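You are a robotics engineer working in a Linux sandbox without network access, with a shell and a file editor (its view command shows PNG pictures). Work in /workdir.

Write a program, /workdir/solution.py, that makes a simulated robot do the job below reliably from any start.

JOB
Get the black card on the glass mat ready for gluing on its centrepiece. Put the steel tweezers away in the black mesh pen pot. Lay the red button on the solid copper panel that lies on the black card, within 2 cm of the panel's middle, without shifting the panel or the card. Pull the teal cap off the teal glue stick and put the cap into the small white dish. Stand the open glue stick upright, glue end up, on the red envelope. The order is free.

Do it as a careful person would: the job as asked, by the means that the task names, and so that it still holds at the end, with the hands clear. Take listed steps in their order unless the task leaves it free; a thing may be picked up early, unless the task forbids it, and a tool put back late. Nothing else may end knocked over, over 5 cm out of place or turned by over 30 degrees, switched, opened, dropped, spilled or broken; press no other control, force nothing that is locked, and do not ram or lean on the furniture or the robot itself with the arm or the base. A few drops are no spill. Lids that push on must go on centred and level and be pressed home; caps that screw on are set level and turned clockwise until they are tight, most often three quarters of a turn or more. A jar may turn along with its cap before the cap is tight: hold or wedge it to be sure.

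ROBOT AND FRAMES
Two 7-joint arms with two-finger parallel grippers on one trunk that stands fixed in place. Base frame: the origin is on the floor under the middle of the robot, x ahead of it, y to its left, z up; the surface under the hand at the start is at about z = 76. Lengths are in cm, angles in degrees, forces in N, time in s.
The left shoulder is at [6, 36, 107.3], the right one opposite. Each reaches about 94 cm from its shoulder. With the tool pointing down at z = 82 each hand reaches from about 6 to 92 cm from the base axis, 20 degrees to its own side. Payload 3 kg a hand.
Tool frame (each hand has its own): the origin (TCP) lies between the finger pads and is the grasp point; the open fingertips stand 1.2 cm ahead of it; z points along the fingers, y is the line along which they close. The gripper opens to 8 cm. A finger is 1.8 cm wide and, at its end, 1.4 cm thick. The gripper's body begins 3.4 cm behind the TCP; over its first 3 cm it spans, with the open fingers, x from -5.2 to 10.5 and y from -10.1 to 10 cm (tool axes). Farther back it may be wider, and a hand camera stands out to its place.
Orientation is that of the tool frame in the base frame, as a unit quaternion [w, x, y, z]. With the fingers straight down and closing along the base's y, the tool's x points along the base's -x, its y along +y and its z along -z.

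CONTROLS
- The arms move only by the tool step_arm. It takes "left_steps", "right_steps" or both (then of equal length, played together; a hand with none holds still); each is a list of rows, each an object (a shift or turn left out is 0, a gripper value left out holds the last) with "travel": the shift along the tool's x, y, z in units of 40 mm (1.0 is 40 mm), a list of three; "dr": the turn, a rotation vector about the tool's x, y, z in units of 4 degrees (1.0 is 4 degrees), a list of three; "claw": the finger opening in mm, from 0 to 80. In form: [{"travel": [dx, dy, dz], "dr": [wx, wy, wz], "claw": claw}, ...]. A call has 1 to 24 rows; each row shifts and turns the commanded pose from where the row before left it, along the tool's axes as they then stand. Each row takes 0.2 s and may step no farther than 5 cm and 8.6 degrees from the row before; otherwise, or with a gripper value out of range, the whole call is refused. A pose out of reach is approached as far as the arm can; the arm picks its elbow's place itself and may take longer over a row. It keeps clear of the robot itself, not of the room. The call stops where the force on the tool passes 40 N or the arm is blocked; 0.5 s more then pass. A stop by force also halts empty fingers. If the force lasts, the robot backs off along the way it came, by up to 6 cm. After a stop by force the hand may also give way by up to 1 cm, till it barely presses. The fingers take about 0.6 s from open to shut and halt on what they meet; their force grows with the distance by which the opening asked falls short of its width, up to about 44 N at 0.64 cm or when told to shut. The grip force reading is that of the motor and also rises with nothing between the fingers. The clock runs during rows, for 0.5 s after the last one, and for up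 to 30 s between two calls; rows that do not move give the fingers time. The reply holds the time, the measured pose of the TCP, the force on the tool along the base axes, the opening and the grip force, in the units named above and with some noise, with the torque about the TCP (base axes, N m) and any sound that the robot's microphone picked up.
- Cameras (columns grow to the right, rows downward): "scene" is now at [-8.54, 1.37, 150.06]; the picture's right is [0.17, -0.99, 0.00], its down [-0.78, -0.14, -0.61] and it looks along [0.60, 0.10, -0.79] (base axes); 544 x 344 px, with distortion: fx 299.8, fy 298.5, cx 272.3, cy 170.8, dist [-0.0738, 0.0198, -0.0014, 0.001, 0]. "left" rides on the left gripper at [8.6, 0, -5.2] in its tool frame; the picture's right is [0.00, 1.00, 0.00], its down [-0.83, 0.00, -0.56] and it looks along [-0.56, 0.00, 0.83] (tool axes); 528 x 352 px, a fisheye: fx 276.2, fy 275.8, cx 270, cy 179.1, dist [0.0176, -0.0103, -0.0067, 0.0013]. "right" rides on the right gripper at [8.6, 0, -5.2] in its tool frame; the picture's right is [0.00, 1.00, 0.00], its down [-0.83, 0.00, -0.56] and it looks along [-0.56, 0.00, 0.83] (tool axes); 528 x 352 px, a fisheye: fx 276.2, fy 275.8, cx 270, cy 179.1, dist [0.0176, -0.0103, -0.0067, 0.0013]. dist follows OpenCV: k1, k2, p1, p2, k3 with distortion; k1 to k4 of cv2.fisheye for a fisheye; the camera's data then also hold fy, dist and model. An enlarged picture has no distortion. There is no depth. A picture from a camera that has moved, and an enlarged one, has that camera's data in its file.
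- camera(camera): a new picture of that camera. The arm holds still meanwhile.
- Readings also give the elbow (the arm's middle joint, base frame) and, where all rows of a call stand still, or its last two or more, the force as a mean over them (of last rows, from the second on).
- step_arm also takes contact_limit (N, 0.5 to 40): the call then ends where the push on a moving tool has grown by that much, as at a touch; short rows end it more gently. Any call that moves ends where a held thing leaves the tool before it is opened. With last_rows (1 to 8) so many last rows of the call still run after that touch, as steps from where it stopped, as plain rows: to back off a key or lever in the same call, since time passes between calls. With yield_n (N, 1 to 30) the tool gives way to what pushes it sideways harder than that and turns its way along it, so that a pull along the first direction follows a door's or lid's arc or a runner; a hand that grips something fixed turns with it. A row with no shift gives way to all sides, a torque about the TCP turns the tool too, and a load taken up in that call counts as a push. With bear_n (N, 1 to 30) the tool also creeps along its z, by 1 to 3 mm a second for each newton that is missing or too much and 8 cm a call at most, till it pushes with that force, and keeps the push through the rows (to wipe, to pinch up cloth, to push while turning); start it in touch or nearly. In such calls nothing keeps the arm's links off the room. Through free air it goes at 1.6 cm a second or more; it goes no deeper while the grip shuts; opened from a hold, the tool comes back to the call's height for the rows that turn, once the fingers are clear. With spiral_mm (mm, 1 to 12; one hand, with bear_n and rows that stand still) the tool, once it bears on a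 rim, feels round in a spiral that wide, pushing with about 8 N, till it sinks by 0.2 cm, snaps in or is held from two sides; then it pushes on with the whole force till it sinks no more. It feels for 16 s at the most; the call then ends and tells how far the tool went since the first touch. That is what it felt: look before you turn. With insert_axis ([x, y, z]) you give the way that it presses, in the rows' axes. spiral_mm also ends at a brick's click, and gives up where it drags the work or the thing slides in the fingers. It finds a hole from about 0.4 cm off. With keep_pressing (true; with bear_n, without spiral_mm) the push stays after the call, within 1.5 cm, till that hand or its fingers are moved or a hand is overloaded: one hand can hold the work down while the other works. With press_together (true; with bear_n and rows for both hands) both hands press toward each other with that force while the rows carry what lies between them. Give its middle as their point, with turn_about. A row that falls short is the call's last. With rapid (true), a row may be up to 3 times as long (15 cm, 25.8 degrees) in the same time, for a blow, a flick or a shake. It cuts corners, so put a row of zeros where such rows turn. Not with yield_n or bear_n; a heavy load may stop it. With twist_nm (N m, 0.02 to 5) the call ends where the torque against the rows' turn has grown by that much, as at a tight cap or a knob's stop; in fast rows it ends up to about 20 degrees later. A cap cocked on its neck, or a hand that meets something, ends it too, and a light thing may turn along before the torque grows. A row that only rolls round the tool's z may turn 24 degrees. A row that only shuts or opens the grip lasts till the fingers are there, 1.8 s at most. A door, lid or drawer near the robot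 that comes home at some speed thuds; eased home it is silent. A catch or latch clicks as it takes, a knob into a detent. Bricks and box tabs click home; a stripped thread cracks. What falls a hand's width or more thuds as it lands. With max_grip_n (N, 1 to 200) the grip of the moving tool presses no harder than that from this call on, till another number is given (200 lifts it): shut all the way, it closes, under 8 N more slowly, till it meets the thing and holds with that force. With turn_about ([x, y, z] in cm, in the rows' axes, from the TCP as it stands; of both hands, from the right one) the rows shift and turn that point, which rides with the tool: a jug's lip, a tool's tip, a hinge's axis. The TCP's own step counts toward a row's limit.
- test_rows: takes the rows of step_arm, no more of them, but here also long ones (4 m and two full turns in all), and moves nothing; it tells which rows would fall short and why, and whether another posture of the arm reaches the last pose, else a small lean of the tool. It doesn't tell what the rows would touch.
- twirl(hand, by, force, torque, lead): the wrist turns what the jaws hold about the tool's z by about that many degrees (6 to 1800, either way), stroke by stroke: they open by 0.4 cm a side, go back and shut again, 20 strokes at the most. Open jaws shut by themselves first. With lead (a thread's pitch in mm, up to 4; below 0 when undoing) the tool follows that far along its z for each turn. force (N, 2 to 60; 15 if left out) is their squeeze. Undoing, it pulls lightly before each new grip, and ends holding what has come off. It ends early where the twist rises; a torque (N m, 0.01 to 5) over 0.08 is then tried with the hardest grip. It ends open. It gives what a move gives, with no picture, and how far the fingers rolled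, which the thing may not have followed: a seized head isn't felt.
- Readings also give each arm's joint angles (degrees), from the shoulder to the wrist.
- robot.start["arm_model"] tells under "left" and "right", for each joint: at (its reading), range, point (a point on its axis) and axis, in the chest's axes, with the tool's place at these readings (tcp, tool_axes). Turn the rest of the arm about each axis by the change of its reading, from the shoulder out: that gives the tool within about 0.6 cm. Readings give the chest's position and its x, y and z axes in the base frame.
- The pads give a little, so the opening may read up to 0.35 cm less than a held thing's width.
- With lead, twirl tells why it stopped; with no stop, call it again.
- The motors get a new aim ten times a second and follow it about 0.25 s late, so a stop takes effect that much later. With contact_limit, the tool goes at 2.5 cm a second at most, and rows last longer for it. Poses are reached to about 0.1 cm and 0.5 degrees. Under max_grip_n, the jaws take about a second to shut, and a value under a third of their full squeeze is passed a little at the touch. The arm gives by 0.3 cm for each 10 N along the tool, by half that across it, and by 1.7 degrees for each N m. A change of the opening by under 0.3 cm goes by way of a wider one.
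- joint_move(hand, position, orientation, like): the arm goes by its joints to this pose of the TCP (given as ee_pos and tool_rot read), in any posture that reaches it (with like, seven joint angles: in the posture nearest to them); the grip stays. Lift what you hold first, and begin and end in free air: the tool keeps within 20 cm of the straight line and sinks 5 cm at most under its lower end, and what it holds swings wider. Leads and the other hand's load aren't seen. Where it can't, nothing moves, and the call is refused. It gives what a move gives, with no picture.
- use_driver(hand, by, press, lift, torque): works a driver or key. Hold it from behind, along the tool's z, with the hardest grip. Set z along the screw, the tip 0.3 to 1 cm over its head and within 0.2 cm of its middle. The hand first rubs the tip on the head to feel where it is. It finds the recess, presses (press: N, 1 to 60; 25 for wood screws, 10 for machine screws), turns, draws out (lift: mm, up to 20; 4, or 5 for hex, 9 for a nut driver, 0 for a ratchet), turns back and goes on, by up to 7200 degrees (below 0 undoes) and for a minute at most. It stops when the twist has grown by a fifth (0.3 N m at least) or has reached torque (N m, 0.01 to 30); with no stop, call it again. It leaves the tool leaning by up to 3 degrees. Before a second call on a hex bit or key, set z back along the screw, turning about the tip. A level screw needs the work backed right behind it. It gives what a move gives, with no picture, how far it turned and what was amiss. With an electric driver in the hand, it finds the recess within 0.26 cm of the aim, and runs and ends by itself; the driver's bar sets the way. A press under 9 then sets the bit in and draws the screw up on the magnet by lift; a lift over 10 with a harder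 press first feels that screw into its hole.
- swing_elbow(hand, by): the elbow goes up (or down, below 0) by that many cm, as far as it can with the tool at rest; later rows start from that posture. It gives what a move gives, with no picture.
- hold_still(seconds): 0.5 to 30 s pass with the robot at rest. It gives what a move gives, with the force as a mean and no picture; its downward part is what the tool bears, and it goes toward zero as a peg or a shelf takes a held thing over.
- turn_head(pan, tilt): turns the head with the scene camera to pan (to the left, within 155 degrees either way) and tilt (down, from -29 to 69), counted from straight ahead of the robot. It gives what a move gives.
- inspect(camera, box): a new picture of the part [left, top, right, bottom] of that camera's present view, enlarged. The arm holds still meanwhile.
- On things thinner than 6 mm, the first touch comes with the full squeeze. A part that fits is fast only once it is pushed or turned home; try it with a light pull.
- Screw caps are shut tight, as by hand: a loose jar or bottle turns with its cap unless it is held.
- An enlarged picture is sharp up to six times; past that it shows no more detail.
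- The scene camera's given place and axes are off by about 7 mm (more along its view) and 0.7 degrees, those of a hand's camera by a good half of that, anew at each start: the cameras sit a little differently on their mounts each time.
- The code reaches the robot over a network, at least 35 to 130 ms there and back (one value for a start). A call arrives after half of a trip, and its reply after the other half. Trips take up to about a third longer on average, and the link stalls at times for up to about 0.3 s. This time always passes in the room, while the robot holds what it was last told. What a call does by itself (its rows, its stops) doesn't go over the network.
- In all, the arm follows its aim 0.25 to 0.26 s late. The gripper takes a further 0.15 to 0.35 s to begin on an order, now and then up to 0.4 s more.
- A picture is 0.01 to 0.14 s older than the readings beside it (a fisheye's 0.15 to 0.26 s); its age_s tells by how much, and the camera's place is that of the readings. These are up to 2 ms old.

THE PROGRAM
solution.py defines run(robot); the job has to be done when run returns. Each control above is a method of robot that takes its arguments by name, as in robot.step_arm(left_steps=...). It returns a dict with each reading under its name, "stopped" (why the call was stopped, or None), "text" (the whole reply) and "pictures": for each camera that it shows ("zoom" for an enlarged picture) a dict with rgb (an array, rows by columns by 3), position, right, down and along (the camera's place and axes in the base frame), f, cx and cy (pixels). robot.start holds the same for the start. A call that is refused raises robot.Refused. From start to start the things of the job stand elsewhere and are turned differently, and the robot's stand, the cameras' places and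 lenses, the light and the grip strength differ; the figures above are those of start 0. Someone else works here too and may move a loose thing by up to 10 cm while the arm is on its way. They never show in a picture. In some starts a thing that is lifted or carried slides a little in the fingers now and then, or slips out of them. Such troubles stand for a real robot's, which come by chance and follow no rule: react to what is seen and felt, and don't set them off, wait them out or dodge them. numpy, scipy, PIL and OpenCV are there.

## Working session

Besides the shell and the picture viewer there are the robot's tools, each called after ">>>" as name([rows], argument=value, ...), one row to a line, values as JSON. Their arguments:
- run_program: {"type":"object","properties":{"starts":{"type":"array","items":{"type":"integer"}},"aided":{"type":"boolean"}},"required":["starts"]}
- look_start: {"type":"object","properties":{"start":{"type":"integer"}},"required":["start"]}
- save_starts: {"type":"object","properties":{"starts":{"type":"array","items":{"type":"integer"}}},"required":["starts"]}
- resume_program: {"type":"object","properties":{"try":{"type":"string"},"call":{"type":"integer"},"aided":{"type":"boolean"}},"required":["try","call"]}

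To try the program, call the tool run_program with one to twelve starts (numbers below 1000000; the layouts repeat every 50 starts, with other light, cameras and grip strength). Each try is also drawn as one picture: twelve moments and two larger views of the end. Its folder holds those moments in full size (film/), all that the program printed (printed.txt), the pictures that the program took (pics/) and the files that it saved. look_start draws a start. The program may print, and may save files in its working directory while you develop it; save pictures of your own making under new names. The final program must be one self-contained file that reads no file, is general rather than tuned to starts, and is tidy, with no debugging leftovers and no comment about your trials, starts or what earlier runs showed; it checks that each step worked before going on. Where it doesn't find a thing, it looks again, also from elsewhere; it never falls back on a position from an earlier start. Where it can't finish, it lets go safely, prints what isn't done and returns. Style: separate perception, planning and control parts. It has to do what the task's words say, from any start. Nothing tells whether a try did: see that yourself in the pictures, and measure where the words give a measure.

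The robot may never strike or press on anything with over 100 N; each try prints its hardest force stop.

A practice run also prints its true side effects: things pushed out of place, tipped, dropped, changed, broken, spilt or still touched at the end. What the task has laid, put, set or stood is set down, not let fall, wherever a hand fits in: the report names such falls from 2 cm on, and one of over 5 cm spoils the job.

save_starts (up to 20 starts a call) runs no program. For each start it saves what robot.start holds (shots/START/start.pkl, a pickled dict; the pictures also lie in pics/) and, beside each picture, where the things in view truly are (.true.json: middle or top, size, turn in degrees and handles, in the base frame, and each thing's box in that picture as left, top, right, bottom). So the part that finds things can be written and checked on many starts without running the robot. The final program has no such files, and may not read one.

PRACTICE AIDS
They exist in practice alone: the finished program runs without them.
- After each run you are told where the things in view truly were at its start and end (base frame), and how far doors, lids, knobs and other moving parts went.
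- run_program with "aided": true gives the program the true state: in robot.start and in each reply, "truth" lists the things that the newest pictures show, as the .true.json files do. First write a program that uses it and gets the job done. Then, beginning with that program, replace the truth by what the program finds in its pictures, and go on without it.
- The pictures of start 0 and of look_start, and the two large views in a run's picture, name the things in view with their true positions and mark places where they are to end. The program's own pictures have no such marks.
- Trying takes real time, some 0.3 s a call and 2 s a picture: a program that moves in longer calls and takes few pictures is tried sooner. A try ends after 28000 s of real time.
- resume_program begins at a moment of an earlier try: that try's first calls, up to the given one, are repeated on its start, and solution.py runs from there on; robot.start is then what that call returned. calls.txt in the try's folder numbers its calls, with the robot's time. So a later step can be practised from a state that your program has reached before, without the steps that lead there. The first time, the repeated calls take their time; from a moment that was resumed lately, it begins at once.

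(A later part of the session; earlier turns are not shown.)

```bash
cd /workdir; cat src/a_common.py src/d_control.py
```

```text
"""Gets a card ready for gluing: button on the copper panel, tweezers in the pen pot,
glue stick opened and stood on the envelope, its cap in the dish.

The parts, in order: the things and their measures, perception (pictures to poses),
planning (poses to collision-free motions), control (motions to robot calls), and the job.
Lengths are in cm, angles in degrees, forces in N; a pose is a 4 x 4 matrix in the base frame.
"""
import copy
import itertools
import time
from dataclasses import dataclass, field, replace
from functools import cached_property, partial

import cv2
import numpy as np
from scipy.optimize import least_squares
from scipy.spatial.transform import Rotation

# ======================================================================================
# The things and their measures
# ======================================================================================

DESK = 76.0
MAT = DESK + 0.5
DESK_EDGE = 46.2                        # from the mat's middle to the desk's near edge
WORK_AREA = (12.0, 104.0, -46.0, 54.0)  # x from, x to, y from, y to

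BUTTON_RADIUS, BUTTON_HEIGHT = 1.06, 0.38
TWEEZERS_LENGTH, TWEEZERS_HEIGHT = 12.0, 0.55
STICK_RADIUS, STICK_SHOULDER, STICK_LENGTH, GLUE_RADIUS = 1.22, 6.4, 8.7, 0.92
CAP_RADIUS, CAP_LENGTH = 1.25, 3.3
CAPPED_LENGTH = STICK_SHOULDER + CAP_LENGTH
POT_RADIUS, POT_FOOT_RADIUS, POT_HEIGHT, POT_FLOOR = 4.0, 3.65, 9.8, 0.35
PEN_RADIUS, PEN_LENGTH = 0.5, 14.1
DISH_RADIUS, DISH_FLOOR_RADIUS, DISH_HEIGHT, DISH_FLOOR = 5.5, 3.3, 2.4, 0.8
PANEL_SIZE, ENVELOPE_SIZE, MAT_SIZE = (11.7, 7.8), (16.2, 11.4), (61.0, 38.0)

X, Y, Z = np.eye(3)


@dataclass
class Thing:
    """Where a thing is.

    The origin is the middle of its underside, except for the tweezers and the cap (their
    middle). The tweezers' x points to the handle, the stick's z to its glue end and the
    cap's z to its closed end.
    """
    name: str
    pose: np.ndarray
    capped: bool = False                      # of the stick
    pens: list = field(default_factory=list)  # of the pot: (foot, top) of each pen
    evidence: float = 0.0                     # of the lying cap: that its ends have been told apart

    @property
    def at(self):
        return self.pose[:3, 3]

    @property
    def upright(self):
        return abs(self.pose[2, 2]) > 0.8

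    @property
    def lying(self):
        """Whether it is a long thing on its side."""
        return self.upright if self.name == 'tweezers' else not self.upright

    def balls(self):
        """Its bulk as rows of x, y, z, radius in its own frame."""
        if self.name == 'button':
            return np.array([[0.8 * np.cos(a), 0.8 * np.sin(a), 0.2, 0.25] for a in np.arange(8) * np.pi / 4])
        if self.name == 'tweezers':
            return np.array([[x, 0, 0, np.interp(x, [-6, -2, 1, 6], [0.1, 0.6, 0.65, 0.4])]
                             for x in np.linspace(-5.9, 5.6, 13)])
        if self.name == 'cap':
            return np.array([[0, 0, z, CAP_RADIUS] for z in (-0.6, 0.6)])
        length = CAPPED_LENGTH if self.capped else STICK_LENGTH
        return np.array([[0, 0, z, CAP_RADIUS] for z in np.linspace(1.1, length - 1.1, 7)])


class Setback(Exception):
    """A step did not work; the job goes on from what is then seen and felt."""


class LostSight(Setback):
    """A thing is no longer where it was believed to be."""


class Slip(LostSight):
    """A thing has left the fingers; thing is where it was held last."""

    def __init__(self, thing):
        super().__init__(f'the {thing.name} slipped out of the fingers')
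        self.thing = thing


def unit(v):
    return np.asarray(v, float) / np.linalg.norm(v, axis=-1, keepdims=True)


def heading(angle):
    a = np.radians(angle)
    return np.stack([np.cos(a), np.sin(a), np.zeros_like(a)], -1)


def shift(offset):
    pose = np.eye(4)
    pose[:3, 3] = offset
    return pose


def turn(axis, angle):
    pose = np.eye(4)
    pose[:3, :3] = Rotation.from_rotvec(axis * angle, degrees=True).as_matrix()
    return pose


def as_pose(numbers):
    """Three shifts and a rotation vector as a pose; stacks give stacks."""
    numbers = np.asarray(numbers, float)
    poses = np.broadcast_to(np.eye(4), numbers.shape[:-1] + (4, 4)).copy()
    poses[..., :3, :3] = Rotation.from_rotvec(numbers[..., 3:], degrees=True).as_matrix()
    poses[..., :3, 3] = numbers[..., :3]
    return poses


def frame(origin, z, x):
    """The pose with this origin and z axis, and its x axis as near to x as can be."""
    z = unit(z)
    x = unit(x - z * np.dot(x, z))
    pose = shift(origin)
    pose[:3, :3] = np.stack([x, np.cross(z, x), z], 1)
    return pose


def backed(pose, distance):
    return pose @ shift(-distance * Z)


def lifted(pose, height):
    return shift(height * Z) @ pose


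def inverse(pose):
    return np.linalg.inv(pose)


def carry(poses, points):
    """Points (k, 3) of a frame, for one pose or a stack of them, in the base frame."""
    return points @ np.swapaxes(poses[..., :3, :3], -1, -2) + poses[..., None, :3, 3]


def apart(a, b):
    """Distance and angle between two poses."""
    angle = np.degrees(Rotation.from_matrix(a[:3, :3].T @ b[:3, :3]).magnitude())
    return np.linalg.norm(a[:3, 3] - b[:3, 3]), angle


def level_distance(a, b):
    return np.linalg.norm(np.asarray(a)[..., :2] - np.asarray(b)[..., :2], axis=-1)


def between(a, b, shares):
    """Poses along the straight way from pose a to pose b."""
    shares = np.asarray(shares, float)[:, None]
    swing = Rotation.from_matrix(a[:3, :3].T @ b[:3, :3]).as_rotvec()
    poses = np.tile(np.eye(4), (len(shares), 1, 1))
    poses[:, :3, :3] = a[:3, :3] @ Rotation.from_rotvec(swing * shares).as_matrix()
    poses[:, :3, 3] = a[:3, 3] + (b[:3, 3] - a[:3, 3]) * shares
    return poses


def distance_to_rod(points, a, b):
    along = np.clip((points - a) @ (b - a) / ((b - a) @ (b - a)), 0, 1)
    return np.linalg.norm(points - a - along[..., None] * (b - a), axis=-1)


def box_points(low, high, spacing):
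    """Points all over the faces of a box."""
    ticks = [np.linspace(a, b, max(2, int(np.ceil((b - a) / spacing)) + 1)) for a, b in zip(low, high)]
    points = np.array(list(itertools.product(*ticks)))
    return points[(np.isclose(points, low) | np.isclose(points, high)).any(1)]


# The hand in its tool frame, as boxes (low corner, high corner).
FINGERTIP = 1.2
HAND_BOXES = [
    ((-2.1, -10.3, -6.5), (2.1, 10.3, -3.5)),    # body, front
    ((-2.9, -10.3, -12.5), (2.9, 10.3, -6.5)),   # body, back
    ((-2.4, -8.8, -15.3), (2.4, 8.8, -12.5)),    # wrist grip
    ((-5.2, -1.8, -8.4), (-3.0, 1.8, -4.6)),     # block
    ((7.4, -1.3, -8.4), (10.5, 1.3, -5.3)),      # camera
    ((2.9, -0.6, -9.8), (7.4, 0.6, -7.8)),       # its bracket
]


def finger_boxes(gap):
    boxes = []
    for side in (-1, 1):
        for inner, outer, back, front in ((0.0, 1.4, -1.0, FINGERTIP), (0.8, 2.7, -3.5, -1.0)):
            y0, y1 = sorted((side * (gap / 2 + inner), side * (gap / 2 + outer)))
            boxes.append(((-0.9, y0, back), (0.9, y1, front)))
    return boxes


# ======================================================================================
# Control
# ======================================================================================

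def read_pose(readings, side):
    w, x, y, z = readings[side + '_tool_rot']
    pose = shift(readings[side + '_ee_pos'])
    pose[:3, :3] = Rotation.from_quat([x, y, z, w]).as_matrix()
    return pose


class Arm:
    """One arm with its gripper. Both arms share one dict of the latest readings."""

    MAX_ROWS, ROW_LENGTH, ROW_ANGLE = 24, 4.0, 4.0

    def __init__(self, robot, side, readings):
        self.robot, self.side, self.readings = robot, side, readings
        self.model = ArmModel(robot.start['arm_model'][side], np.array(readings['chest position']))
        self.aim = self.pose  # the commanded pose, from which rows count
        self.load = None      # the held thing, with its pose in the tool frame
        self.width = 0.0      # the opening when it was gripped
        self.heard = ''       # the sounds during this arm's moves

    @property
    def pose(self):
        return read_pose(self.readings, self.side)

    @property
    def posture(self):
        return np.array(self.readings[self.side + '_joint angles'], float)

    @property
    def gap(self):
        return self.readings[self.side + '_finger_gap']

    @property
    def gripping(self):
        return self.gap > 0.4 * self.width

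    def _note(self, reply):
        self.readings.update(reply)
        self.heard += str(reply.get('heard', ''))
        if reply['stopped'] or apart(self.pose, self.aim)[0] > 0.8:
            self.aim = self.pose
        self.check_load()
        return reply['stopped']

    def _step(self, rows, **options):
        return self._note(self.robot.step_arm(**{self.side + '_steps': rows}, **options))

    def check_load(self):
        if self.load is not None and not self.gripping:
            lost, self.load = self.held(), None
            raise Slip(lost)

    def _run(self, goals, step, **options):
        """Goes straight through the goals; returns why it stopped early, or None."""
        poses = [self.aim] + list(goals)
        path = path_through(poses, piece_counts(poses, step, min(7.0, 3.0 * step)))
        for first in range(0, len(path) - 1, self.MAX_ROWS):
            part = path[first:first + self.MAX_ROWS + 1]
            moves = inverse(part[:-1]) @ part[1:]
            turns = Rotation.from_matrix(moves[:, :3, :3]).as_rotvec(degrees=True)
            rows = [{'travel': (move[:3, 3] / self.ROW_LENGTH).tolist(), 'dr': (swing / self.ROW_ANGLE).tolist()}
                    for move, swing in zip(moves, turns)]
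            self.aim = part[-1]
            stopped = self._step(rows, **options)
            if stopped:
                return stopped
        return None

    def move(self, *goals, step=2.5):
        """Through free air."""
        stopped = self._run(goals, step)
        distance, angle = apart(self.pose, goals[-1])
        if stopped or distance > 1.0 or angle > 5.0:
            raise Setback(f'the {self.side} hand did not get there ({stopped})')

    def creep(self, goal, limit=4.0, step=0.5):
        """Slowly; returns whether a touch ended the move."""
        return bool(self._run([goal], step, contact_limit=limit))

    def feel_down(self, depth):
        """Sinks by up to depth; returns whether it met something."""
        return self.creep(shift(-depth * Z) @ self.aim, limit=2.0, step=0.1)

    def swing(self, posture):
        """By the joints, in pieces short enough to keep to the planned way. Returns whether the robot agreed."""
        start = self.posture
        pieces = int(np.ceil((np.abs(posture - start) / [60, 45, 60, 45, 75, 60, 170]).max()))
        for target in np.linspace(start, posture, max(pieces, 1) + 1)[1:]:
            pose = self.model.poses(target[None])[0]
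            x, y, z, w = Rotation.from_matrix(pose[:3, :3]).as_quat().tolist()
            try:
                reply = self.robot.joint_move(hand=self.side, position=pose[:3, 3].tolist(),
                                              orientation=[w, x, y, z], like=target.tolist())
            except self.robot.Refused:
                return False
            self.aim = pose
            if self._note(reply):
                raise Setback(f'the {self.side} arm was stopped ({reply["stopped"]})')
        return True

    def open(self, gap):
        self.load = None
        if abs(self.gap - gap) > 0.25:
            self._step([{'claw': 10.0 * gap}])

    def grip(self, thing, least, most):
        """Shuts on a thing whose width should lie in this range; returns whether it does."""
        self._step([{'claw': 0.0}])
        if not least < self.gap < most:
            return False
        self.width = self.gap
        self.load = replace(thing, pose=inverse(self.pose) @ thing.pose)
        self.load.pose[1, 3] -= carry(self.load.pose, thing.balls()[:, :3])[:, 1].mean()  # the fingers centre it
        return True

    def held(self):
        """The held thing, in the base frame."""
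        return replace(self.load, pose=self.pose @ self.load.pose)
```

```bash
cd /workdir; cat src/c2_grips.py
```

```text
# ---- Where to put the hand: candidate reaches for each step of the job ----------------

CAP_GRIP_PITCH, CAP_GRIP_HEIGHT = 45.0, 8.5
BODY_GRIP_PITCH, BODY_GRIP_HEIGHT = 20.0, 4.5
HANDLE_GRIP = 5.0  # from the tweezers' middle
PULL = 3.4
YAWS = range(0, 360, 15)
HOVER = {'button': 3.0, 'tweezers': 12.0, 'stick': 8.0, 'cap': 11.0}  # how high a thing is carried
OPENING = {'button': 4.2, 'tweezers': 3.4, 'stick': 5.0, 'cap': 4.6}
RELEASE = {'button': 1.8, 'tweezers': 1.0, 'stick': 1.8, 'cap': 1.0}  # by how much the fingers open to let go
WIDTH = {'button': (1.6, 2.4), 'tweezers': (0.45, 1.5), 'stick': (2.0, 2.8), 'cap': (2.0, 3.6)}


def lookouts(sign, wider):
    """Tool poses from which the hand on that side sees the desk; the wider ones look from elsewhere."""
    middle = 7 + 15 * sign
    places = [(71, middle, 0), (53, middle, 0), (36, middle, 0), (46, middle, 180)]
    if wider:
        places = [(41, middle + 6 * sign, -90 * sign), (72, middle + 6 * sign, -90 * sign), (58, middle, 180),
                  (72, middle + 6 * sign, 90 * sign), (41, middle + 6 * sign, 90 * sign)]
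    return [shift((x, y, TRAVEL_HEIGHT - 2 * wider)) @ turn(Z, yaw) @ POINTING_DOWN for x, y, yaw in places]


def side_grip(pitch, height):
    """A grip on the stick in its own frame, from -x, with the camera toward the glue end."""
    return frame(height * Z, np.cos(np.radians(pitch)) * X - np.sin(np.radians(pitch)) * Z, Z)


def flat_grip(spot, yaw, lean, roll=0.0):
    """Fingertips on a surface at spot. With lean > 0 the hand leans over toward its camera."""
    pose = turn(Z, yaw) @ POINTING_DOWN @ turn(Y, -lean) @ turn(X, roll)
    toe = np.array([np.clip(lean / 30, -0.62, 0.62), 0, FINGERTIP])
    lowest_corner = np.array([0.9 * np.sign(lean), 0, FINGERTIP])
    pose[:3, 3] = spot - pose[:3, :3] @ toe
    pose[2, 3] = spot[2] - pose[2, :3] @ lowest_corner
    return pose


def from_above(grip, cost):
    return Reach([backed(grip, 14.0), backed(grip, 3.5), grip], cost)


def bearing(direction):
    return np.degrees(np.arctan2(direction[1], direction[0]))


def button_grips(button):
    """The more the hand leans, the less of the thin button its fingers get."""
    return [from_above(flat_grip(button.at, yaw, lean), abs(lean) / 15 + (lean / 12) ** 2)
            for yaw in YAWS for lean in (0, 6, 12, 18, 24, 30, -6, -12, -20, -30, -42)]


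def tweezers_grips(tweezers):
    along, under = tweezers.pose[:3, 0], tweezers.at - Z * TWEEZERS_HEIGHT / 2
    return [from_above(flat_grip(under + along * offset, bearing(along) + about, lean, roll),
                       abs(lean) / 20 + abs(roll) / 3 + about / 90 + cost)
            for about in (0, 180) for lean in (0, 8, 14, 20, 26, 31, -10, -20, -30)
            for offset, cost in ((0, 0.0), (-1.2, 0.4), (-3.0, 4.0), (3.0, 8.0)) for roll in (0, -5, 5)]


def standing_grips(thing):
    """On the upright cap from above, on the capped stick by its cap, on the open stick by its body."""
    if thing.name == 'cap':
        upper_half = shift(thing.at + 0.7 * Z)
        return [from_above(upper_half @ turn(Z, yaw) @ POINTING_DOWN @ turn(Y, lean), abs(lean - 25) / 30)
                for yaw in YAWS for lean in (0, 25, 45)]
    pitch, height = (CAP_GRIP_PITCH, CAP_GRIP_HEIGHT) if thing.capped else (BODY_GRIP_PITCH + 4, BODY_GRIP_HEIGHT)
    return [Reach([lifted(backed(pose, 7), 4), backed(pose, 4.2), pose])
            for yaw in YAWS for pose in [shift(thing.at) @ turn(Z, yaw) @ side_grip(pitch, height)]]


def lying_grips(thing):
    """On the lying stick or cap. A grip in which it cannot be stood up only serves to lay it somewhere better."""
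    axis, reaches = thing.pose[:3, 2], []
    places = [(along, 0.5) for along in (BODY_GRIP_HEIGHT, 5.3, 3.7, 2.3, 1.0, 7.5)]
    if thing.name == 'cap':
        places = [(along, over) for over in (0.5, 1.05) for along in (0.45, 0.1)]
    for (rank, (along, over)), way, lean in itertools.product(enumerate(places), (1, -1), (30, 22, 0, -22, -45)):
        grip = frame(thing.at + along * axis + over * Z, -Z, way * axis) @ turn(Y, -lean)
        stands = can_stand(replace(thing, pose=inverse(grip) @ thing.pose))
        reaches.append(from_above(grip, 0.4 * rank + abs(lean - 22) / 40 + 6 * (not stands)))
    if thing.name == 'cap':
        reaches += [from_above(frame(thing.at + 0.5 * Z, -Z, way * np.cross(axis, Z)) @ turn(Y, -lean), 8.0)
                    for way in (1, -1) for lean in (22, 0, -22)]
    return reaches


def toes(opening):
    """The outer corners of the fingertips in the tool frame."""
    return np.array([(x, side * (opening / 2 + 1.4), FINGERTIP) for x in (-0.9, 0.9) for side in (-1, 1)])


def over_ledge(grip, opening, thing, mat):
    """How far the open fingertips would stand out over the desk's edge, or onto the mat from beside it."""
    corners = carry(grip, toes(opening))
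    within = (np.divide(MAT_SIZE, 2) - np.abs(carry(inverse(mat.pose), np.vstack([thing.at, corners]))[:, :2])).min(1)
    onto_mat = within[1:].max() + 0.5 if within[0] < 0 else 0.0
    return max(0.0, onto_mat, mat.at[0] - DESK_EDGE - corners[:, 0].min()) * (corners[:, 2].min() < MAT + 0.5)


def turn_about(point, angle):
    return shift(point) @ turn(Z, angle) @ shift(-point)


def squared(thing, grip):
    """A lying thing as the closing fingers turn it."""
    if not thing.lying:
        return thing
    axis = thing.pose[:3, 0 if thing.name == 'tweezers' else 2]
    slant = (bearing(grip[:3, 1]) - bearing(axis) + 45) % 90 - 45
    return replace(thing, pose=turn_about(carry(grip, FINGERTIP * Z[None])[0], slant) @ thing.pose)


def slanted(reaches, thing, room):
    """The same grips at a slant to a lying thing, where it has room to be turned square."""
    options, balls = [], thing.balls()
    for reach, slant in itertools.product(reaches, (-42, -22, 22, 42)):
        swing = turn_about(carry(reach.poses[-1], FINGERTIP * Z[None])[0], slant)
        poses = [swing @ pose for pose in reach.poses]
        before, after = (room.distance(carry(pose, balls[:, :3])) - balls[:, 3]
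                         for pose in (thing.pose, squared(thing, poses[-1]).pose))
        if after.min() > min(0.0, before.min() - 0.3):
            options.append(Reach(poses, reach.cost + abs(slant) / 20))
    return options


def grips_on(thing, opening, mat, slant_in=None):
    """Ways to pick a thing up, as reaches through a far look, a near look and the grip.

    slant_in: the room, if the grips are to be at a slant.
    """
    round_grips = standing_grips if thing.upright else lying_grips
    reaches = {'button': button_grips, 'tweezers': tweezers_grips}.get(thing.name, round_grips)(thing)
    if slant_in is not None and thing.lying:
        reaches = slanted(reaches, thing, slant_in)
    return [replace(reach, cost=reach.cost + 3 * over_ledge(reach.poses[-1], opening, thing, mat)) for reach in reaches]


def can_stand(load):
    """Whether a held thing can be put right side up in the grip that the hand has on it."""
    hand = inverse(load.pose)
    if load.name == 'stick':
        return hand[2, 2] < -0.25 and hand[2, 0] > 0 and hand[2, 3] > 3.5
    return load.name != 'cap' or hand[2, 2] < -0.45


def rests(load, lying_too):
    """How a held thing may be set down, as (its pose over a spot at the origin, cost).

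    The cap may be let go a little tilted, since it rights itself; the tweezers, with their points on the desk.
    """
    if load.name == 'button':
        return [(np.eye(4), 0.0)]
    if load.name == 'tweezers':
        points = shift(TWEEZERS_LENGTH / 2 * X)
        return [(shift(Z * TWEEZERS_HEIGHT / 2) @ inverse(points) @ turn(Y, -slope) @ points @ turn(X, roll), slope / 3)
                for slope in (0, 22, 33) for roll in (0, 180)]
    outward = inverse(load.pose)[:3, 2] * [-1, -1, 0] + 1e-6 * X  # from the thing's axis toward the hand
    turns = []
    if can_stand(load):
        tilts = (0, 8, 16) if load.name == 'cap' else (0,)
        turns += [(turn(unit(np.cross(outward, Z)), tilt), tilt / 5) for tilt in tilts]
    if lying_too:
        turns += [(inverse(frame((0, 0, 0), outward, Z)), 5.0)]
    below, options = CAP_LENGTH / 2 * (load.name == 'cap'), []
    for rest, cost in turns:
        height = below * abs(rest[2, 2]) + CAP_RADIUS * np.hypot(rest[2, 0], rest[2, 1])
        middle = carry(rest, load.balls()[:, :3]).mean(0) * [1, 1, 0]
        options.append((shift(height * Z - middle) @ rest, cost))
    return options


def set_downs(load, spots, lying_too=False):
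    """Ways to set the held thing on one of the spots, given as (point on the surface, cost)."""
    reaches = []
    for (spot, cost), (rest, rest_cost), yaw in itertools.product(spots, rests(load, lying_too), YAWS):
        tool = shift(spot) @ turn(Z, yaw) @ rest @ inverse(load.pose)
        look = lifted(tool, HOVER[load.name])
        if load.name == 'stick' and rest[2, 2] > 0.8:
            look = shift(-7 * unit(tool[:3, 2] * [1, 1, 0])) @ look
        reaches.append(Reach([look, lifted(tool, 2.0), tool], cost + rest_cost))
    return reaches


def spots_on(place):
    """Where to set a thing down on the panel, the dish or the envelope, as (point, cost)."""
    if place.name != 'envelope':
        return [(place.at + Z * DISH_FLOOR * (place.name == 'dish'), 0.0)]
    return [(carry(place.pose, np.array([[u, v, 0]]))[0], np.hypot(u, v) / 4)
            for u, v in itertools.product((0, -2.5, 2.5, -4.5, 4.5), (0, -2.2, 2.2))]


def free_spots(things):
    """Bare places on the near part of the desk, as (point, cost)."""
    x, y, _ = things['mat'].at
    spots = np.array([[x - DESK_EDGE + inward, y + across, DESK]
                      for inward in (12, 16, 20) for across in range(-32, 33, 4)])
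    free = np.full(len(spots), 12.0)
    for thing in things.values():
        radius = {'envelope': 8, 'dish': 8, 'pot': 8}.get(thing.name, 4)
        free = np.minimum(free, level_distance(spots, thing.at) - radius)
    costs = (12 - free) / 4 + np.abs(spots[:, 1]) / 30
    return [(spots[i], costs[i]) for i in np.argsort(costs)[:8]]


def ways_aside(load, things, rooms):
    """Ways to set the load on a bare place; a round thing so that an arm in one of the rooms can stand it up."""
    reaches = set_downs(load, free_spots(things), lying_too=True)
    laid = {i: replace(load, pose=reach.poses[-1] @ load.pose) for i, reach in enumerate(reaches)}
    regrips = [replace(min(lying_grips(thing), key=lambda grip: grip.cost), tag=i)
               for i, thing in laid.items() if not thing.upright]
    costs = {i: 10.0 * (not thing.upright) for i, thing in laid.items()}
    for regrip in (regrip for room in rooms for regrip in rate(regrips, room)):
        costs[regrip.tag] = min(costs[regrip.tag], regrip.cost)
    return [replace(reach, cost=reach.cost + costs[i]) for i, reach in enumerate(reaches)]


def ways_into_pot(load, pot):
    """Ways to lower the tweezers point first into the pot, clear of pens and wall, the fingers over the rim."""
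    spots = np.array([pot.at + radius * heading(angle) for radius in (0.6, 1.3, 1.9, 2.4) for angle in YAWS])
    lines = spots[:, None] + Z * np.arange(0.5, 13.5, 0.5)[:, None]
    free = POT_FOOT_RADIUS - 0.1 - level_distance(spots, pot.at)
    for foot, top in pot.pens:
        free = np.minimum(free, distance_to_rod(lines, foot, top).min(1) - PEN_RADIUS)
    chosen = []
    for i in np.argsort(-free):
        if len(chosen) < 4 and all(level_distance(spots[i], spots[j]) > 1.5 for j in chosen):
            chosen.append(i)
    reaches = []
    for i, yaw in itertools.product(chosen, YAWS):
        hanging = frame(spots[i] + Z * (POT_FLOOR + TWEEZERS_LENGTH / 2), heading(yaw), Z)
        tool = hanging @ inverse(load.pose)
        tool = lifted(tool, max(0.0, pot.at[2] + POT_HEIGHT + 0.6 - carry(tool, toes(3.0))[:, 2].min()))
        reaches.append(Reach([lifted(tool, 14.0), lifted(tool, 1.6), tool], 5 * (free.max() - free[i])))
    return reaches


def ways_to_place(load, place):
    return ways_into_pot(load, place) if place.name == 'pot' else set_downs(load, spots_on(place))


def hands_clearance(a, b):
    """Distance between two hands' bodies at these poses."""
    points = carry(inverse(a) @ b, HAND_POINTS)
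    return min(np.linalg.norm(points - np.clip(points, low, high), axis=1).min() for low, high in HAND_BOXES)


def last_grip(name):
    """The grip, in the thing's frame, in which the stick or the tweezers go to their place."""
    return side_grip(BODY_GRIP_PITCH, BODY_GRIP_HEIGHT) if name == 'stick' else frame(HANDLE_GRIP * X, -X, Z)


def second_grips(load):
    """For the other hand: (grip in the held thing's frame, cost), clear of the hand that holds it."""
    holder = inverse(load.pose)
    if load.name == 'stick':
        facing = bearing(holder[:3, 2]) + 180
        return [(turn(Z, facing) @ last_grip('stick'), 0.0)]
    if holder[0, 3] > HANDLE_GRIP - 3.2:
        return []
    grips = [(last_grip('tweezers') @ turn(Z, roll) @ turn(Y, pitch), abs(pitch) / 10 + roll / 600)
             for roll in (0, 180) for pitch in (0, -15, 15)]
    clear = [(grip, cost) for grip, cost in grips
             if min(hands_clearance(holder, backed(grip, back)) for back in (0, 2, 4, 6)) > 1.0]
    return sorted(clear, key=lambda option: option[1])[:2]


def meetings(load, toward, things):
    """Ways for two hands to meet on a held thing: (holder's reach, other hand's reach).

    toward is the side (+1 left, -1 right) from which the other hand comes. The holder's
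    reach is the way by which it will leave, backward.
    """
    holder = inverse(load.pose)
    goal = things['envelope' if load.name == 'stick' else 'pot'].at
    grips, pairs = second_grips(load), []
    for x, y, rise, yaw in itertools.product((36, 44, 52), (-10, 0, 10, 20), (3, 9, 15), (0, -25, 25, -50, 50)):
        spot = np.array([x, y, MAT + rise])
        if level_distance(spot, things['panel'].at) < 13:
            continue
        cost = rise / 12 + abs(yaw) / 100 + level_distance(spot, goal) / 60
        if load.name == 'stick':
            facing = bearing(holder[:3, 2])
            places = [shift(spot) @ turn(Z, 90 * toward + yaw - facing)]
        else:
            places = [shift(spot + 6 * Z) @ turn(Z, 90 * toward + yaw) @ turn(Y, -slope) for slope in (30, 50)]
        for place, (grip, grip_cost) in itertools.product(places, grips):
            first, second = place @ holder, place @ grip
            leave = lifted(first, PULL) if load.name == 'stick' else backed(first, 3.0)
            pairs.append((Reach([backed(leave, 6), leave, first], cost, len(pairs)),
                          Reach([backed(second, 7), backed(second, 3.5), second], cost + grip_cost, len(pairs))))
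    return pairs
```

>>> run_program(starts=[351,276,401,426,413,417], aided=true)

```text
start 351: the program ran to its end; ended at 343 s after 145 calls; force stops 0; side effects: none; picture: runs/032_start351/film.png
truly, at the start (base frame, cm): steel craft tweezers middle [81.6, -17.1, 76.8], turned -122.0 degrees; pen pot middle [48.3, 1.8, 80.9], turned 177.0 degrees; button middle [28.9, 9.5, 76.2], turned -86.0 degrees; copper spacer panel middle [63.7, 4.5, 76.6], turned -93.0 degrees; glue stick middle [50.0, -23.0, 80.3], turned -90.0 degrees; small dish middle [66.1, -20.1, 77.7], turned -33.0 degrees; red envelope middle [43.0, 22.7, 76.0], turned 15.0 degrees; short lamp head middle [75.8, -32.5, 133.6], turned to 0.0 degrees (shut -60.0, open 60.0); long lamp head middle [80.3, 35.2, 133.6], turned to 0.0 degrees (shut -60.0, open 60.0); glue stick cap middle [50.0, -23.0, 84.1], turned -90.0 degrees; yellow gel pen cap middle [44.8, 2.5, 86.8], turned 177.0 degrees; clear glue cap middle [77.7, 16.1, 78.1], turned -90.0 degrees; red gel pen cap middle [44.7, 1.5, 86.7], turned 177.0 degrees; black card panel middle [63.7, 4.7, 76.5], turned -94.0 degrees; yellow gel pen middle [47.6, 2.4, 82.3], turned 177.0 degrees; red gel pen middle [47.5, 1.3, 82.3], turned 177.0 degrees
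truly, at the end (base frame, cm): steel craft tweezers middle [49.9, 2.6, 81.5], turned 116.0 degrees; pen pot middle [48.3, 1.8, 80.9], turned 177.0 degrees; button middle [63.8, 4.4, 76.8], turned -107.0 degrees; copper spacer panel middle [63.7, 4.5, 76.6], turned -93.0 degrees; glue stick middle [43.1, 23.0, 80.4], turned -121.0 degrees; small dish middle [66.1, -20.1, 77.7], turned -33.0 degrees; red envelope middle [43.0, 22.7, 76.0], turned 15.0 degrees; craft glue bottle middle [47.7, -67.0, 77.5], turned -90.0 degrees; cream card base middle [62.5, -50.5, 76.0], turned -88.0 degrees; ruler middle [56.5, 77.0, 76.1], turned -89.0 degrees; white insert paper middle [64.0, -70.5, 76.0]; sliding press bed middle [74.3, 55.0, 81.3], slid to 0.0 (shut 0.0, open 17.0); white background panel middle [66.5, -35.0, 76.0], turned -92.0 degrees
truly, parts that move: short lamp head turns from -60 (shut) to 60 (open) degrees: 0 at the start, 0 to 0 on the way, 0 at the end; long lamp head turns from -60 (shut) to 60 (open) degrees: 0 at the start, 0 to 0 on the way, 0 at the end; sliding press bed slides from 0 (shut) to 170 (open) mm: 0 at the start, 0 to 0 on the way, 0 at the end; tweezer leg turns from 0 (shut) to 4 (open) degrees: -0 at the start, -0 to -0 on the way, -0 at the end
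[30] holding the button
[41] set the button down
[53] holding the tweezers
[80] set the tweezers down
[89] holding the stick
[102] pulled the cap off
[111] set the stick down
[122] set the cap down
[145] done: the button on the middle of the copper panel
[145] done: the tweezers in the pen pot
[145] done: the open glue stick upright on the envelope
[145] done: the cap in the dish
[145] cpu 100.9

start 276: the program ran to its end; ended at 327 s after 145 calls; force stops 0; side effects: none; picture: runs/032_start276/film.png
truly, at the start (base frame, cm): steel craft tweezers middle [76.6, -7.1, 76.8], turned -122.0 degrees; pen pot middle [31.9, -20.1, 80.9], turned 56.0 degrees; button middle [36.3, 12.0, 76.2], turned -126.0 degrees; copper spacer panel middle [58.7, 14.5, 76.6], turned -93.0 degrees; glue stick middle [45.0, -13.0, 80.3], turned -90.0 degrees; small dish middle [59.8, -8.8, 77.7], turned -175.0 degrees; red envelope middle [39.8, 33.3, 76.0], turned -103.0 degrees; glue stick cap middle [45.0, -13.0, 84.1], turned -90.0 degrees; yellow gel pen cap middle [34.3, -17.4, 86.8], turned 56.0 degrees; red gel pen cap middle [33.4, -16.8, 86.7], turned 56.0 degrees; clear glue cap middle [72.7, 26.1, 78.1], turned -90.0 degrees; black card panel middle [58.7, 14.7, 76.5], turned -94.0 degrees; yellow gel pen middle [32.8, -19.8, 82.3], turned 56.0 degrees; red gel pen middle [31.8, -19.2, 82.3], turned 56.0 degrees; glass craft mat middle [69.1, 14.7, 76.2], turned -90.0 degrees; copper tree base middle [78.0, 21.0, 76.6], turned -63.0 degrees
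truly, at the end (base frame, cm): steel craft tweezers middle [29.4, -18.9, 82.4], turned -17.0 degrees; pen pot middle [31.9, -20.1, 80.9], turned 56.0 degrees; button middle [58.6, 14.5, 76.8], turned -161.0 degrees; copper spacer panel middle [58.6, 14.5, 76.6], turned -93.0 degrees; glue stick middle [39.6, 33.4, 80.4], turned -164.0 degrees; small dish middle [59.8, -8.8, 77.7], turned -175.0 degrees; red envelope middle [39.8, 33.3, 76.0], turned -103.0 degrees; craft glue bottle middle [42.7, -57.0, 77.5], turned -90.0 degrees; white insert paper middle [59.0, -60.5, 76.0]; cream card base middle [57.5, -40.5, 76.0], turned -88.0 degrees; yellow gel pen middle [32.8, -19.8, 82.2], turned 56.0 degrees; yellow gel pen cap middle [34.3, -17.4, 86.7], turned 56.0 degrees; red gel pen middle [31.8, -19.2, 82.2], turned 56.0 degrees; red gel pen cap middle [33.4, -16.8, 86.7], turned 56.0 degrees; sliding press bed middle [69.4, 65.0, 81.3], slid to 0.0 (shut 0.0, open 17.0); tweezer leg middle [29.5, -18.6, 82.8], turned to -0.0 degrees (shut 0.0, open 4.0)
truly, parts that move: sliding press bed slides from 0 (shut) to 170 (open) mm: 0 at the start, 0 to 0 on the way, 0 at the end; tweezer leg turns from 0 (shut) to 4 (open) degrees: -0 at the start, -0 to 0.1 on the way, -0 at the end
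[30] holding the button
[40] set the button down
[52] holding the tweezers
[79] set the tweezers down
[90] holding the stick
[102] pulled the cap off
[111] set the stick down
[121] set the cap down
[145] done: the button on the middle of the copper panel
[145] done: the tweezers in the pen pot
[145] done: the open glue stick upright on the envelope
[145] done: the cap in the dish
[145] cpu 91.4

start 401: the program ran to its end; ended at 360 s after 147 calls; force stops 0; side effects: none; picture: runs/032_start401/film.png
truly, at the start (base frame, cm): steel craft tweezers middle [81.6, -17.2, 76.8], turned -122.0 degrees; pen pot middle [48.3, 1.8, 80.9], turned 177.0 degrees; button middle [28.9, 9.5, 76.2], turned -86.0 degrees; copper spacer panel middle [63.7, 4.5, 76.6], turned -93.0 degrees; glue stick middle [50.0, -23.0, 80.3], turned -90.0 degrees; small dish middle [66.1, -20.1, 77.7], turned -33.0 degrees; red envelope middle [43.0, 22.7, 76.0], turned 15.0 degrees; glue stick cap middle [50.0, -23.0, 84.1], turned -90.0 degrees; yellow gel pen cap middle [44.8, 2.5, 86.8], turned 177.0 degrees; red gel pen cap middle [44.7, 1.4, 86.7], turned 177.0 degrees; yellow gel pen middle [47.6, 2.4, 82.3], turned 177.0 degrees; short lamp head middle [75.8, -32.5, 133.6], turned to 0.0 degrees (shut -60.0, open 60.0); red gel pen middle [47.5, 1.3, 82.3], turned 177.0 degrees; white background panel middle [66.5, -35.0, 76.0], turned -92.0 degrees; cream greeting label middle [75.5, -33.5, 76.0], turned -87.0 degrees; black card panel middle [63.7, 4.7, 76.5], turned -94.0 degrees
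truly, at the end (base frame, cm): steel craft tweezers middle [49.3, 0.4, 81.6], turned -145.0 degrees; pen pot middle [48.3, 1.8, 80.9], turned 177.0 degrees; button middle [63.5, 4.3, 76.8], turned -115.0 degrees; copper spacer panel middle [63.7, 4.5, 76.6], turned -93.0 degrees; glue stick middle [42.9, 22.5, 80.4], turned -125.0 degrees; small dish middle [66.1, -20.1, 77.7], turned -33.0 degrees; red envelope middle [43.0, 22.7, 76.0], turned 15.0 degrees; craft glue bottle middle [47.7, -67.0, 77.5], turned -90.0 degrees; cream card base middle [62.5, -50.5, 76.0], turned -88.0 degrees; ruler middle [56.5, 77.0, 76.1], turned -89.0 degrees; white insert paper middle [64.0, -70.5, 76.0]; sliding press bed middle [74.4, 55.0, 81.3], slid to 0.0 (shut 0.0, open 17.0); white background panel middle [66.5, -35.0, 76.0], turned -92.0 degrees
truly, parts that move: short lamp head turns from -60 (shut) to 60 (open) degrees: 0 at the start, 0 to 0 on the way, 0 at the end; sliding press bed slides from 0 (shut) to 170 (open) mm: 0 at the start, 0 to 0 on the way, 0 at the end; tweezer leg turns from 0 (shut) to 4 (open) degrees: -0 at the start, -0 to -0 on the way, -0 at the end
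[32] holding the button
[43] set the button down
[55] holding the tweezers
[82] set the tweezers down
[91] holding the stick
[104] pulled the cap off
[113] set the stick down
[124] set the cap down
[147] done: the button on the middle of the copper panel
[147] done: the tweezers in the pen pot
[147] done: the open glue stick upright on the envelope
[147] done: the cap in the dish
[147] cpu 121.7

start 426: the program ran to its end; ended at 338 s after 147 calls; force stops 0; side effects: none; picture: runs/032_start426/film.png
truly, at the start (base frame, cm): steel craft tweezers middle [76.6, -7.2, 76.8], turned -122.0 degrees; pen pot middle [31.9, -20.1, 80.9], turned 56.0 degrees; button middle [36.3, 12.0, 76.2], turned -126.0 degrees; copper spacer panel middle [58.7, 14.5, 76.6], turned -93.0 degrees; glue stick middle [45.0, -13.0, 80.3], turned -90.0 degrees; small dish middle [59.8, -8.8, 77.7], turned -175.0 degrees; red envelope middle [39.8, 33.3, 76.0], turned -103.0 degrees; yellow gel pen cap middle [34.3, -17.4, 86.8], turned 56.0 degrees; red gel pen cap middle [33.4, -16.8, 86.7], turned 56.0 degrees; glue stick cap middle [45.0, -13.0, 84.1], turned -90.0 degrees; yellow gel pen middle [32.8, -19.8, 82.3], turned 56.0 degrees; red gel pen middle [31.8, -19.2, 82.3], turned 56.0 degrees; short lamp head middle [70.8, -22.5, 133.6], turned to 0.0 degrees (shut -60.0, open 60.0); white background panel middle [61.5, -25.0, 76.0], turned -92.0 degrees; black card panel middle [58.7, 14.7, 76.5], turned -94.0 degrees; long lamp head middle [75.3, 45.1, 133.6], turned to 0.0 degrees (shut -60.0, open 60.0)
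truly, at the end (base frame, cm): steel craft tweezers middle [32.5, -21.5, 81.5], turned 18.0 degrees; pen pot middle [31.9, -20.1, 80.9], turned 56.0 degrees; button middle [58.4, 14.5, 76.8], turned 174.0 degrees; copper spacer panel middle [58.7, 14.5, 76.6], turned -93.0 degrees; glue stick middle [39.8, 33.6, 80.4], turned 105.0 degrees; small dish middle [59.8, -8.8, 77.7], turned -175.0 degrees; red envelope middle [39.8, 33.3, 76.0], turned -103.0 degrees; craft glue bottle middle [42.7, -57.0, 77.5], turned -90.0 degrees; white insert paper middle [59.0, -60.5, 76.0]; cream card base middle [57.5, -40.5, 76.0], turned -88.0 degrees; tweezer leg middle [32.1, -21.3, 81.8], turned to -0.0 degrees (shut 0.0, open 4.0); yellow gel pen middle [32.6, -19.7, 82.2], turned 53.0 degrees; yellow gel pen cap middle [34.2, -17.3, 86.7], turned 53.0 degrees; red gel pen middle [31.8, -19.2, 82.2], turned 54.0 degrees; red gel pen cap middle [33.4, -16.8, 86.7], turned 54.0 degrees; sliding press bed middle [69.4, 65.0, 81.3], slid to 0.0 (shut 0.0, open 17.0)
truly, parts that move: short lamp head turns from -60 (shut) to 60 (open) degrees: 0 at the start, 0 to 0 on the way, 0 at the end; long lamp head turns from -60 (shut) to 60 (open) degrees: 0 at the start, 0 to 0 on the way, 0 at the end; sliding press bed slides from 0 (shut) to 170 (open) mm: 0 at the start, 0 to 0 on the way, 0 at the end; tweezer leg turns from 0 (shut) to 4 (open) degrees: -0 at the start, -0 to 0.1 on the way, -0 at the end
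[30] holding the button
[40] set the button down
[52] holding the tweezers
[81] set the tweezers down
[92] holding the stick
[104] pulled the cap off
[113] set the stick down
[123] set the cap down
[147] done: the button on the middle of the copper panel
[147] done: the tweezers in the pen pot
[147] done: the open glue stick upright on the envelope
[147] done: the cap in the dish
[147] cpu 98.6

start 413: the program ran to its end; ended at 339 s after 145 calls; force stops 0; side effects: none; picture: runs/032_start413/film.png
truly, at the start (base frame, cm): steel craft tweezers middle [71.6, -7.1, 76.8], turned -122.0 degrees; pen pot middle [28.7, -7.0, 80.9], turned 160.0 degrees; button middle [37.3, 35.3, 76.2], turned 46.0 degrees; copper spacer panel middle [53.7, 14.5, 76.6], turned -93.0 degrees; glue stick middle [40.0, -13.0, 80.3], turned -90.0 degrees; small dish middle [53.8, -7.9, 77.7], turned -98.0 degrees; red envelope middle [34.6, 19.4, 76.0], turned -155.0 degrees; glue stick cap middle [40.0, -13.0, 84.1], turned -90.0 degrees; yellow gel pen cap middle [25.5, -5.3, 86.8], turned 160.0 degrees; red gel pen cap middle [25.2, -6.3, 86.7], turned 160.0 degrees; yellow gel pen middle [28.2, -6.2, 82.3], turned 160.0 degrees; red gel pen middle [27.8, -7.3, 82.3], turned 160.0 degrees; clear glue cap middle [67.7, 26.1, 78.1], turned -90.0 degrees; white background panel middle [56.5, -25.0, 76.0], turned -92.0 degrees; copper art deco frame middle [54.6, 4.6, 76.5], turned -95.0 degrees; copper offcut middle [71.3, 35.5, 76.6], turned 70.0 degrees
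truly, at the end (base frame, cm): steel craft tweezers middle [30.2, -6.9, 81.5], turned 95.0 degrees; pen pot middle [28.7, -7.0, 80.9], turned 160.0 degrees; button middle [53.6, 14.4, 76.8], turned 31.0 degrees; copper spacer panel middle [53.7, 14.5, 76.6], turned -93.0 degrees; glue stick middle [34.4, 19.5, 80.4], turned 135.0 degrees; small dish middle [53.8, -7.9, 77.7], turned -98.0 degrees; red envelope middle [34.6, 19.4, 76.0], turned -155.0 degrees; craft glue bottle middle [37.7, -57.0, 77.5], turned -90.0 degrees; white insert paper middle [54.0, -60.5, 76.0]; cream card base middle [52.5, -40.5, 76.0], turned -88.0 degrees; sliding press bed middle [64.4, 65.0, 81.3], slid to 0.0 (shut 0.0, open 17.0); press crank middle [72.0, 61.8, 85.1], turned to 0.0 degrees (shut 0.0, open 360.0); lid middle [73.0, -57.0, 81.5], turned -90.0 degrees; ruler middle [46.5, 87.0, 76.1], turned -89.0 degrees; white background panel middle [56.5, -25.0, 76.0], turned -92.0 degrees; gold beads jar middle [73.0, -57.0, 78.9], turned -90.0 degrees
truly, parts that move: sliding press bed slides from 0 (shut) to 170 (open) mm: 0 at the start, 0 to 0 on the way, 0 at the end; press crank turns from 0 (shut) to 360 (open) degrees: 0 at the start, 0 to 0 on the way, 0 at the end; tweezer leg turns from 0 (shut) to 4 (open) degrees: -0 at the start, -0 to 0.2 on the way, -0 at the end
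[31] holding the button
[41] set the button down
[53] holding the tweezers
[78] set the tweezers down
[88] holding the stick
[100] pulled the cap off
[109] set the stick down
[121] set the cap down
[145] done: the button on the middle of the copper panel
[145] done: the tweezers in the pen pot
[145] done: the open glue stick upright on the envelope
[145] done: the cap in the dish
[145] cpu 92.6

start 417: the program ran to its end; ended at 463 s after 208 calls; force stops 0; side effects: none; picture: runs/032_start417/film.png
truly, at the start (base frame, cm): steel craft tweezers middle [86.6, -12.2, 76.8], turned -122.0 degrees; pen pot middle [38.2, -16.4, 80.9], turned 162.0 degrees; button middle [57.7, 23.4, 76.2], turned -178.0 degrees; copper spacer panel middle [68.7, 9.5, 76.6], turned -93.0 degrees; glue stick middle [55.0, -18.0, 80.3], turned -90.0 degrees; small dish middle [69.6, -15.2, 77.7], turned 34.0 degrees; red envelope middle [46.0, 35.4, 76.0], turned -133.0 degrees; glue stick cap middle [55.0, -18.0, 84.1], turned -90.0 degrees; yellow gel pen cap middle [35.0, -14.8, 86.8], turned 162.0 degrees; red gel pen cap middle [34.6, -15.8, 86.7], turned 162.0 degrees; yellow gel pen middle [37.7, -15.7, 82.3], turned 162.0 degrees; red gel pen middle [37.3, -16.7, 82.3], turned 162.0 degrees; white background panel middle [71.5, -30.0, 76.0], turned -92.0 degrees; black card panel middle [68.7, 9.7, 76.5], turned -94.0 degrees
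truly, at the end (base frame, cm): steel craft tweezers middle [39.6, -16.0, 81.5], turned 111.0 degrees; pen pot middle [38.2, -16.4, 80.9], turned 162.0 degrees; button middle [68.8, 9.5, 76.8], turned 123.0 degrees; copper spacer panel middle [68.7, 9.5, 76.6], turned -93.0 degrees; glue stick middle [45.8, 35.5, 80.4], turned -90.0 degrees; small dish middle [69.6, -15.2, 77.7], turned 34.0 degrees; red envelope middle [46.0, 35.4, 76.0], turned -133.0 degrees; craft glue bottle middle [52.7, -62.0, 77.5], turned -90.0 degrees; red gel pen cap middle [34.6, -15.9, 86.7], turned 161.0 degrees; cream card base middle [67.5, -45.5, 76.0], turned -88.0 degrees; yellow gel pen cap middle [34.9, -14.9, 86.7], turned 159.0 degrees; red gel pen middle [37.3, -16.7, 82.3], turned 161.0 degrees; tweezer leg middle [40.0, -16.1, 81.8], turned to -0.0 degrees (shut 0.0, open 4.0); white insert paper middle [69.0, -65.5, 76.0]; yellow gel pen middle [37.6, -15.8, 82.2], turned 159.0 degrees; ruler middle [61.5, 82.0, 76.1], turned -89.0 degrees
truly, parts that move: tweezer leg turns from 0 (shut) to 4 (open) degrees: -0 at the start, -0 to 0.3 on the way, -0 at the end; sliding press bed slides from 0 (shut) to 170 (open) mm: 0 at the start, 0 to 0 on the way, 0 at the end; press crank turns from 0 (shut) to 360 (open) degrees: 0 at the start, 0 to 0 on the way, 0 at the end
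[27] things have changed on the way to the button; planning anew
[36] holding the button
[46] set the button down
[62] holding the tweezers
[81] setback: the left hand did not get there (None)
[82] REFUSED joint_move it found no way there; nothing moved
[84] REFUSED joint_move it found no way there; nothing moved
[84] setback: no clear way for the left arm
[85] REFUSED joint_move it found no way there; nothing moved
[87] REFUSED joint_move it found no way there; nothing moved
[87] setback: no clear way for the left arm
[88] REFUSED joint_move it found no way there; nothing moved
[90] REFUSED joint_move it found no way there; nothing moved
[90] setback: no clear way for the left arm
[100] set the tweezers down
[113] holding the tweezers
[142] set the tweezers down
[152] holding the stick
[165] pulled the cap off
[174] set the stick down
[185] set the cap down
[208] done: the button on the middle of the copper panel
[208] done: the tweezers in the pen pot
[208] done: the open glue stick upright on the envelope
[208] done: the cap in the dish
[208] cpu 129.1
```

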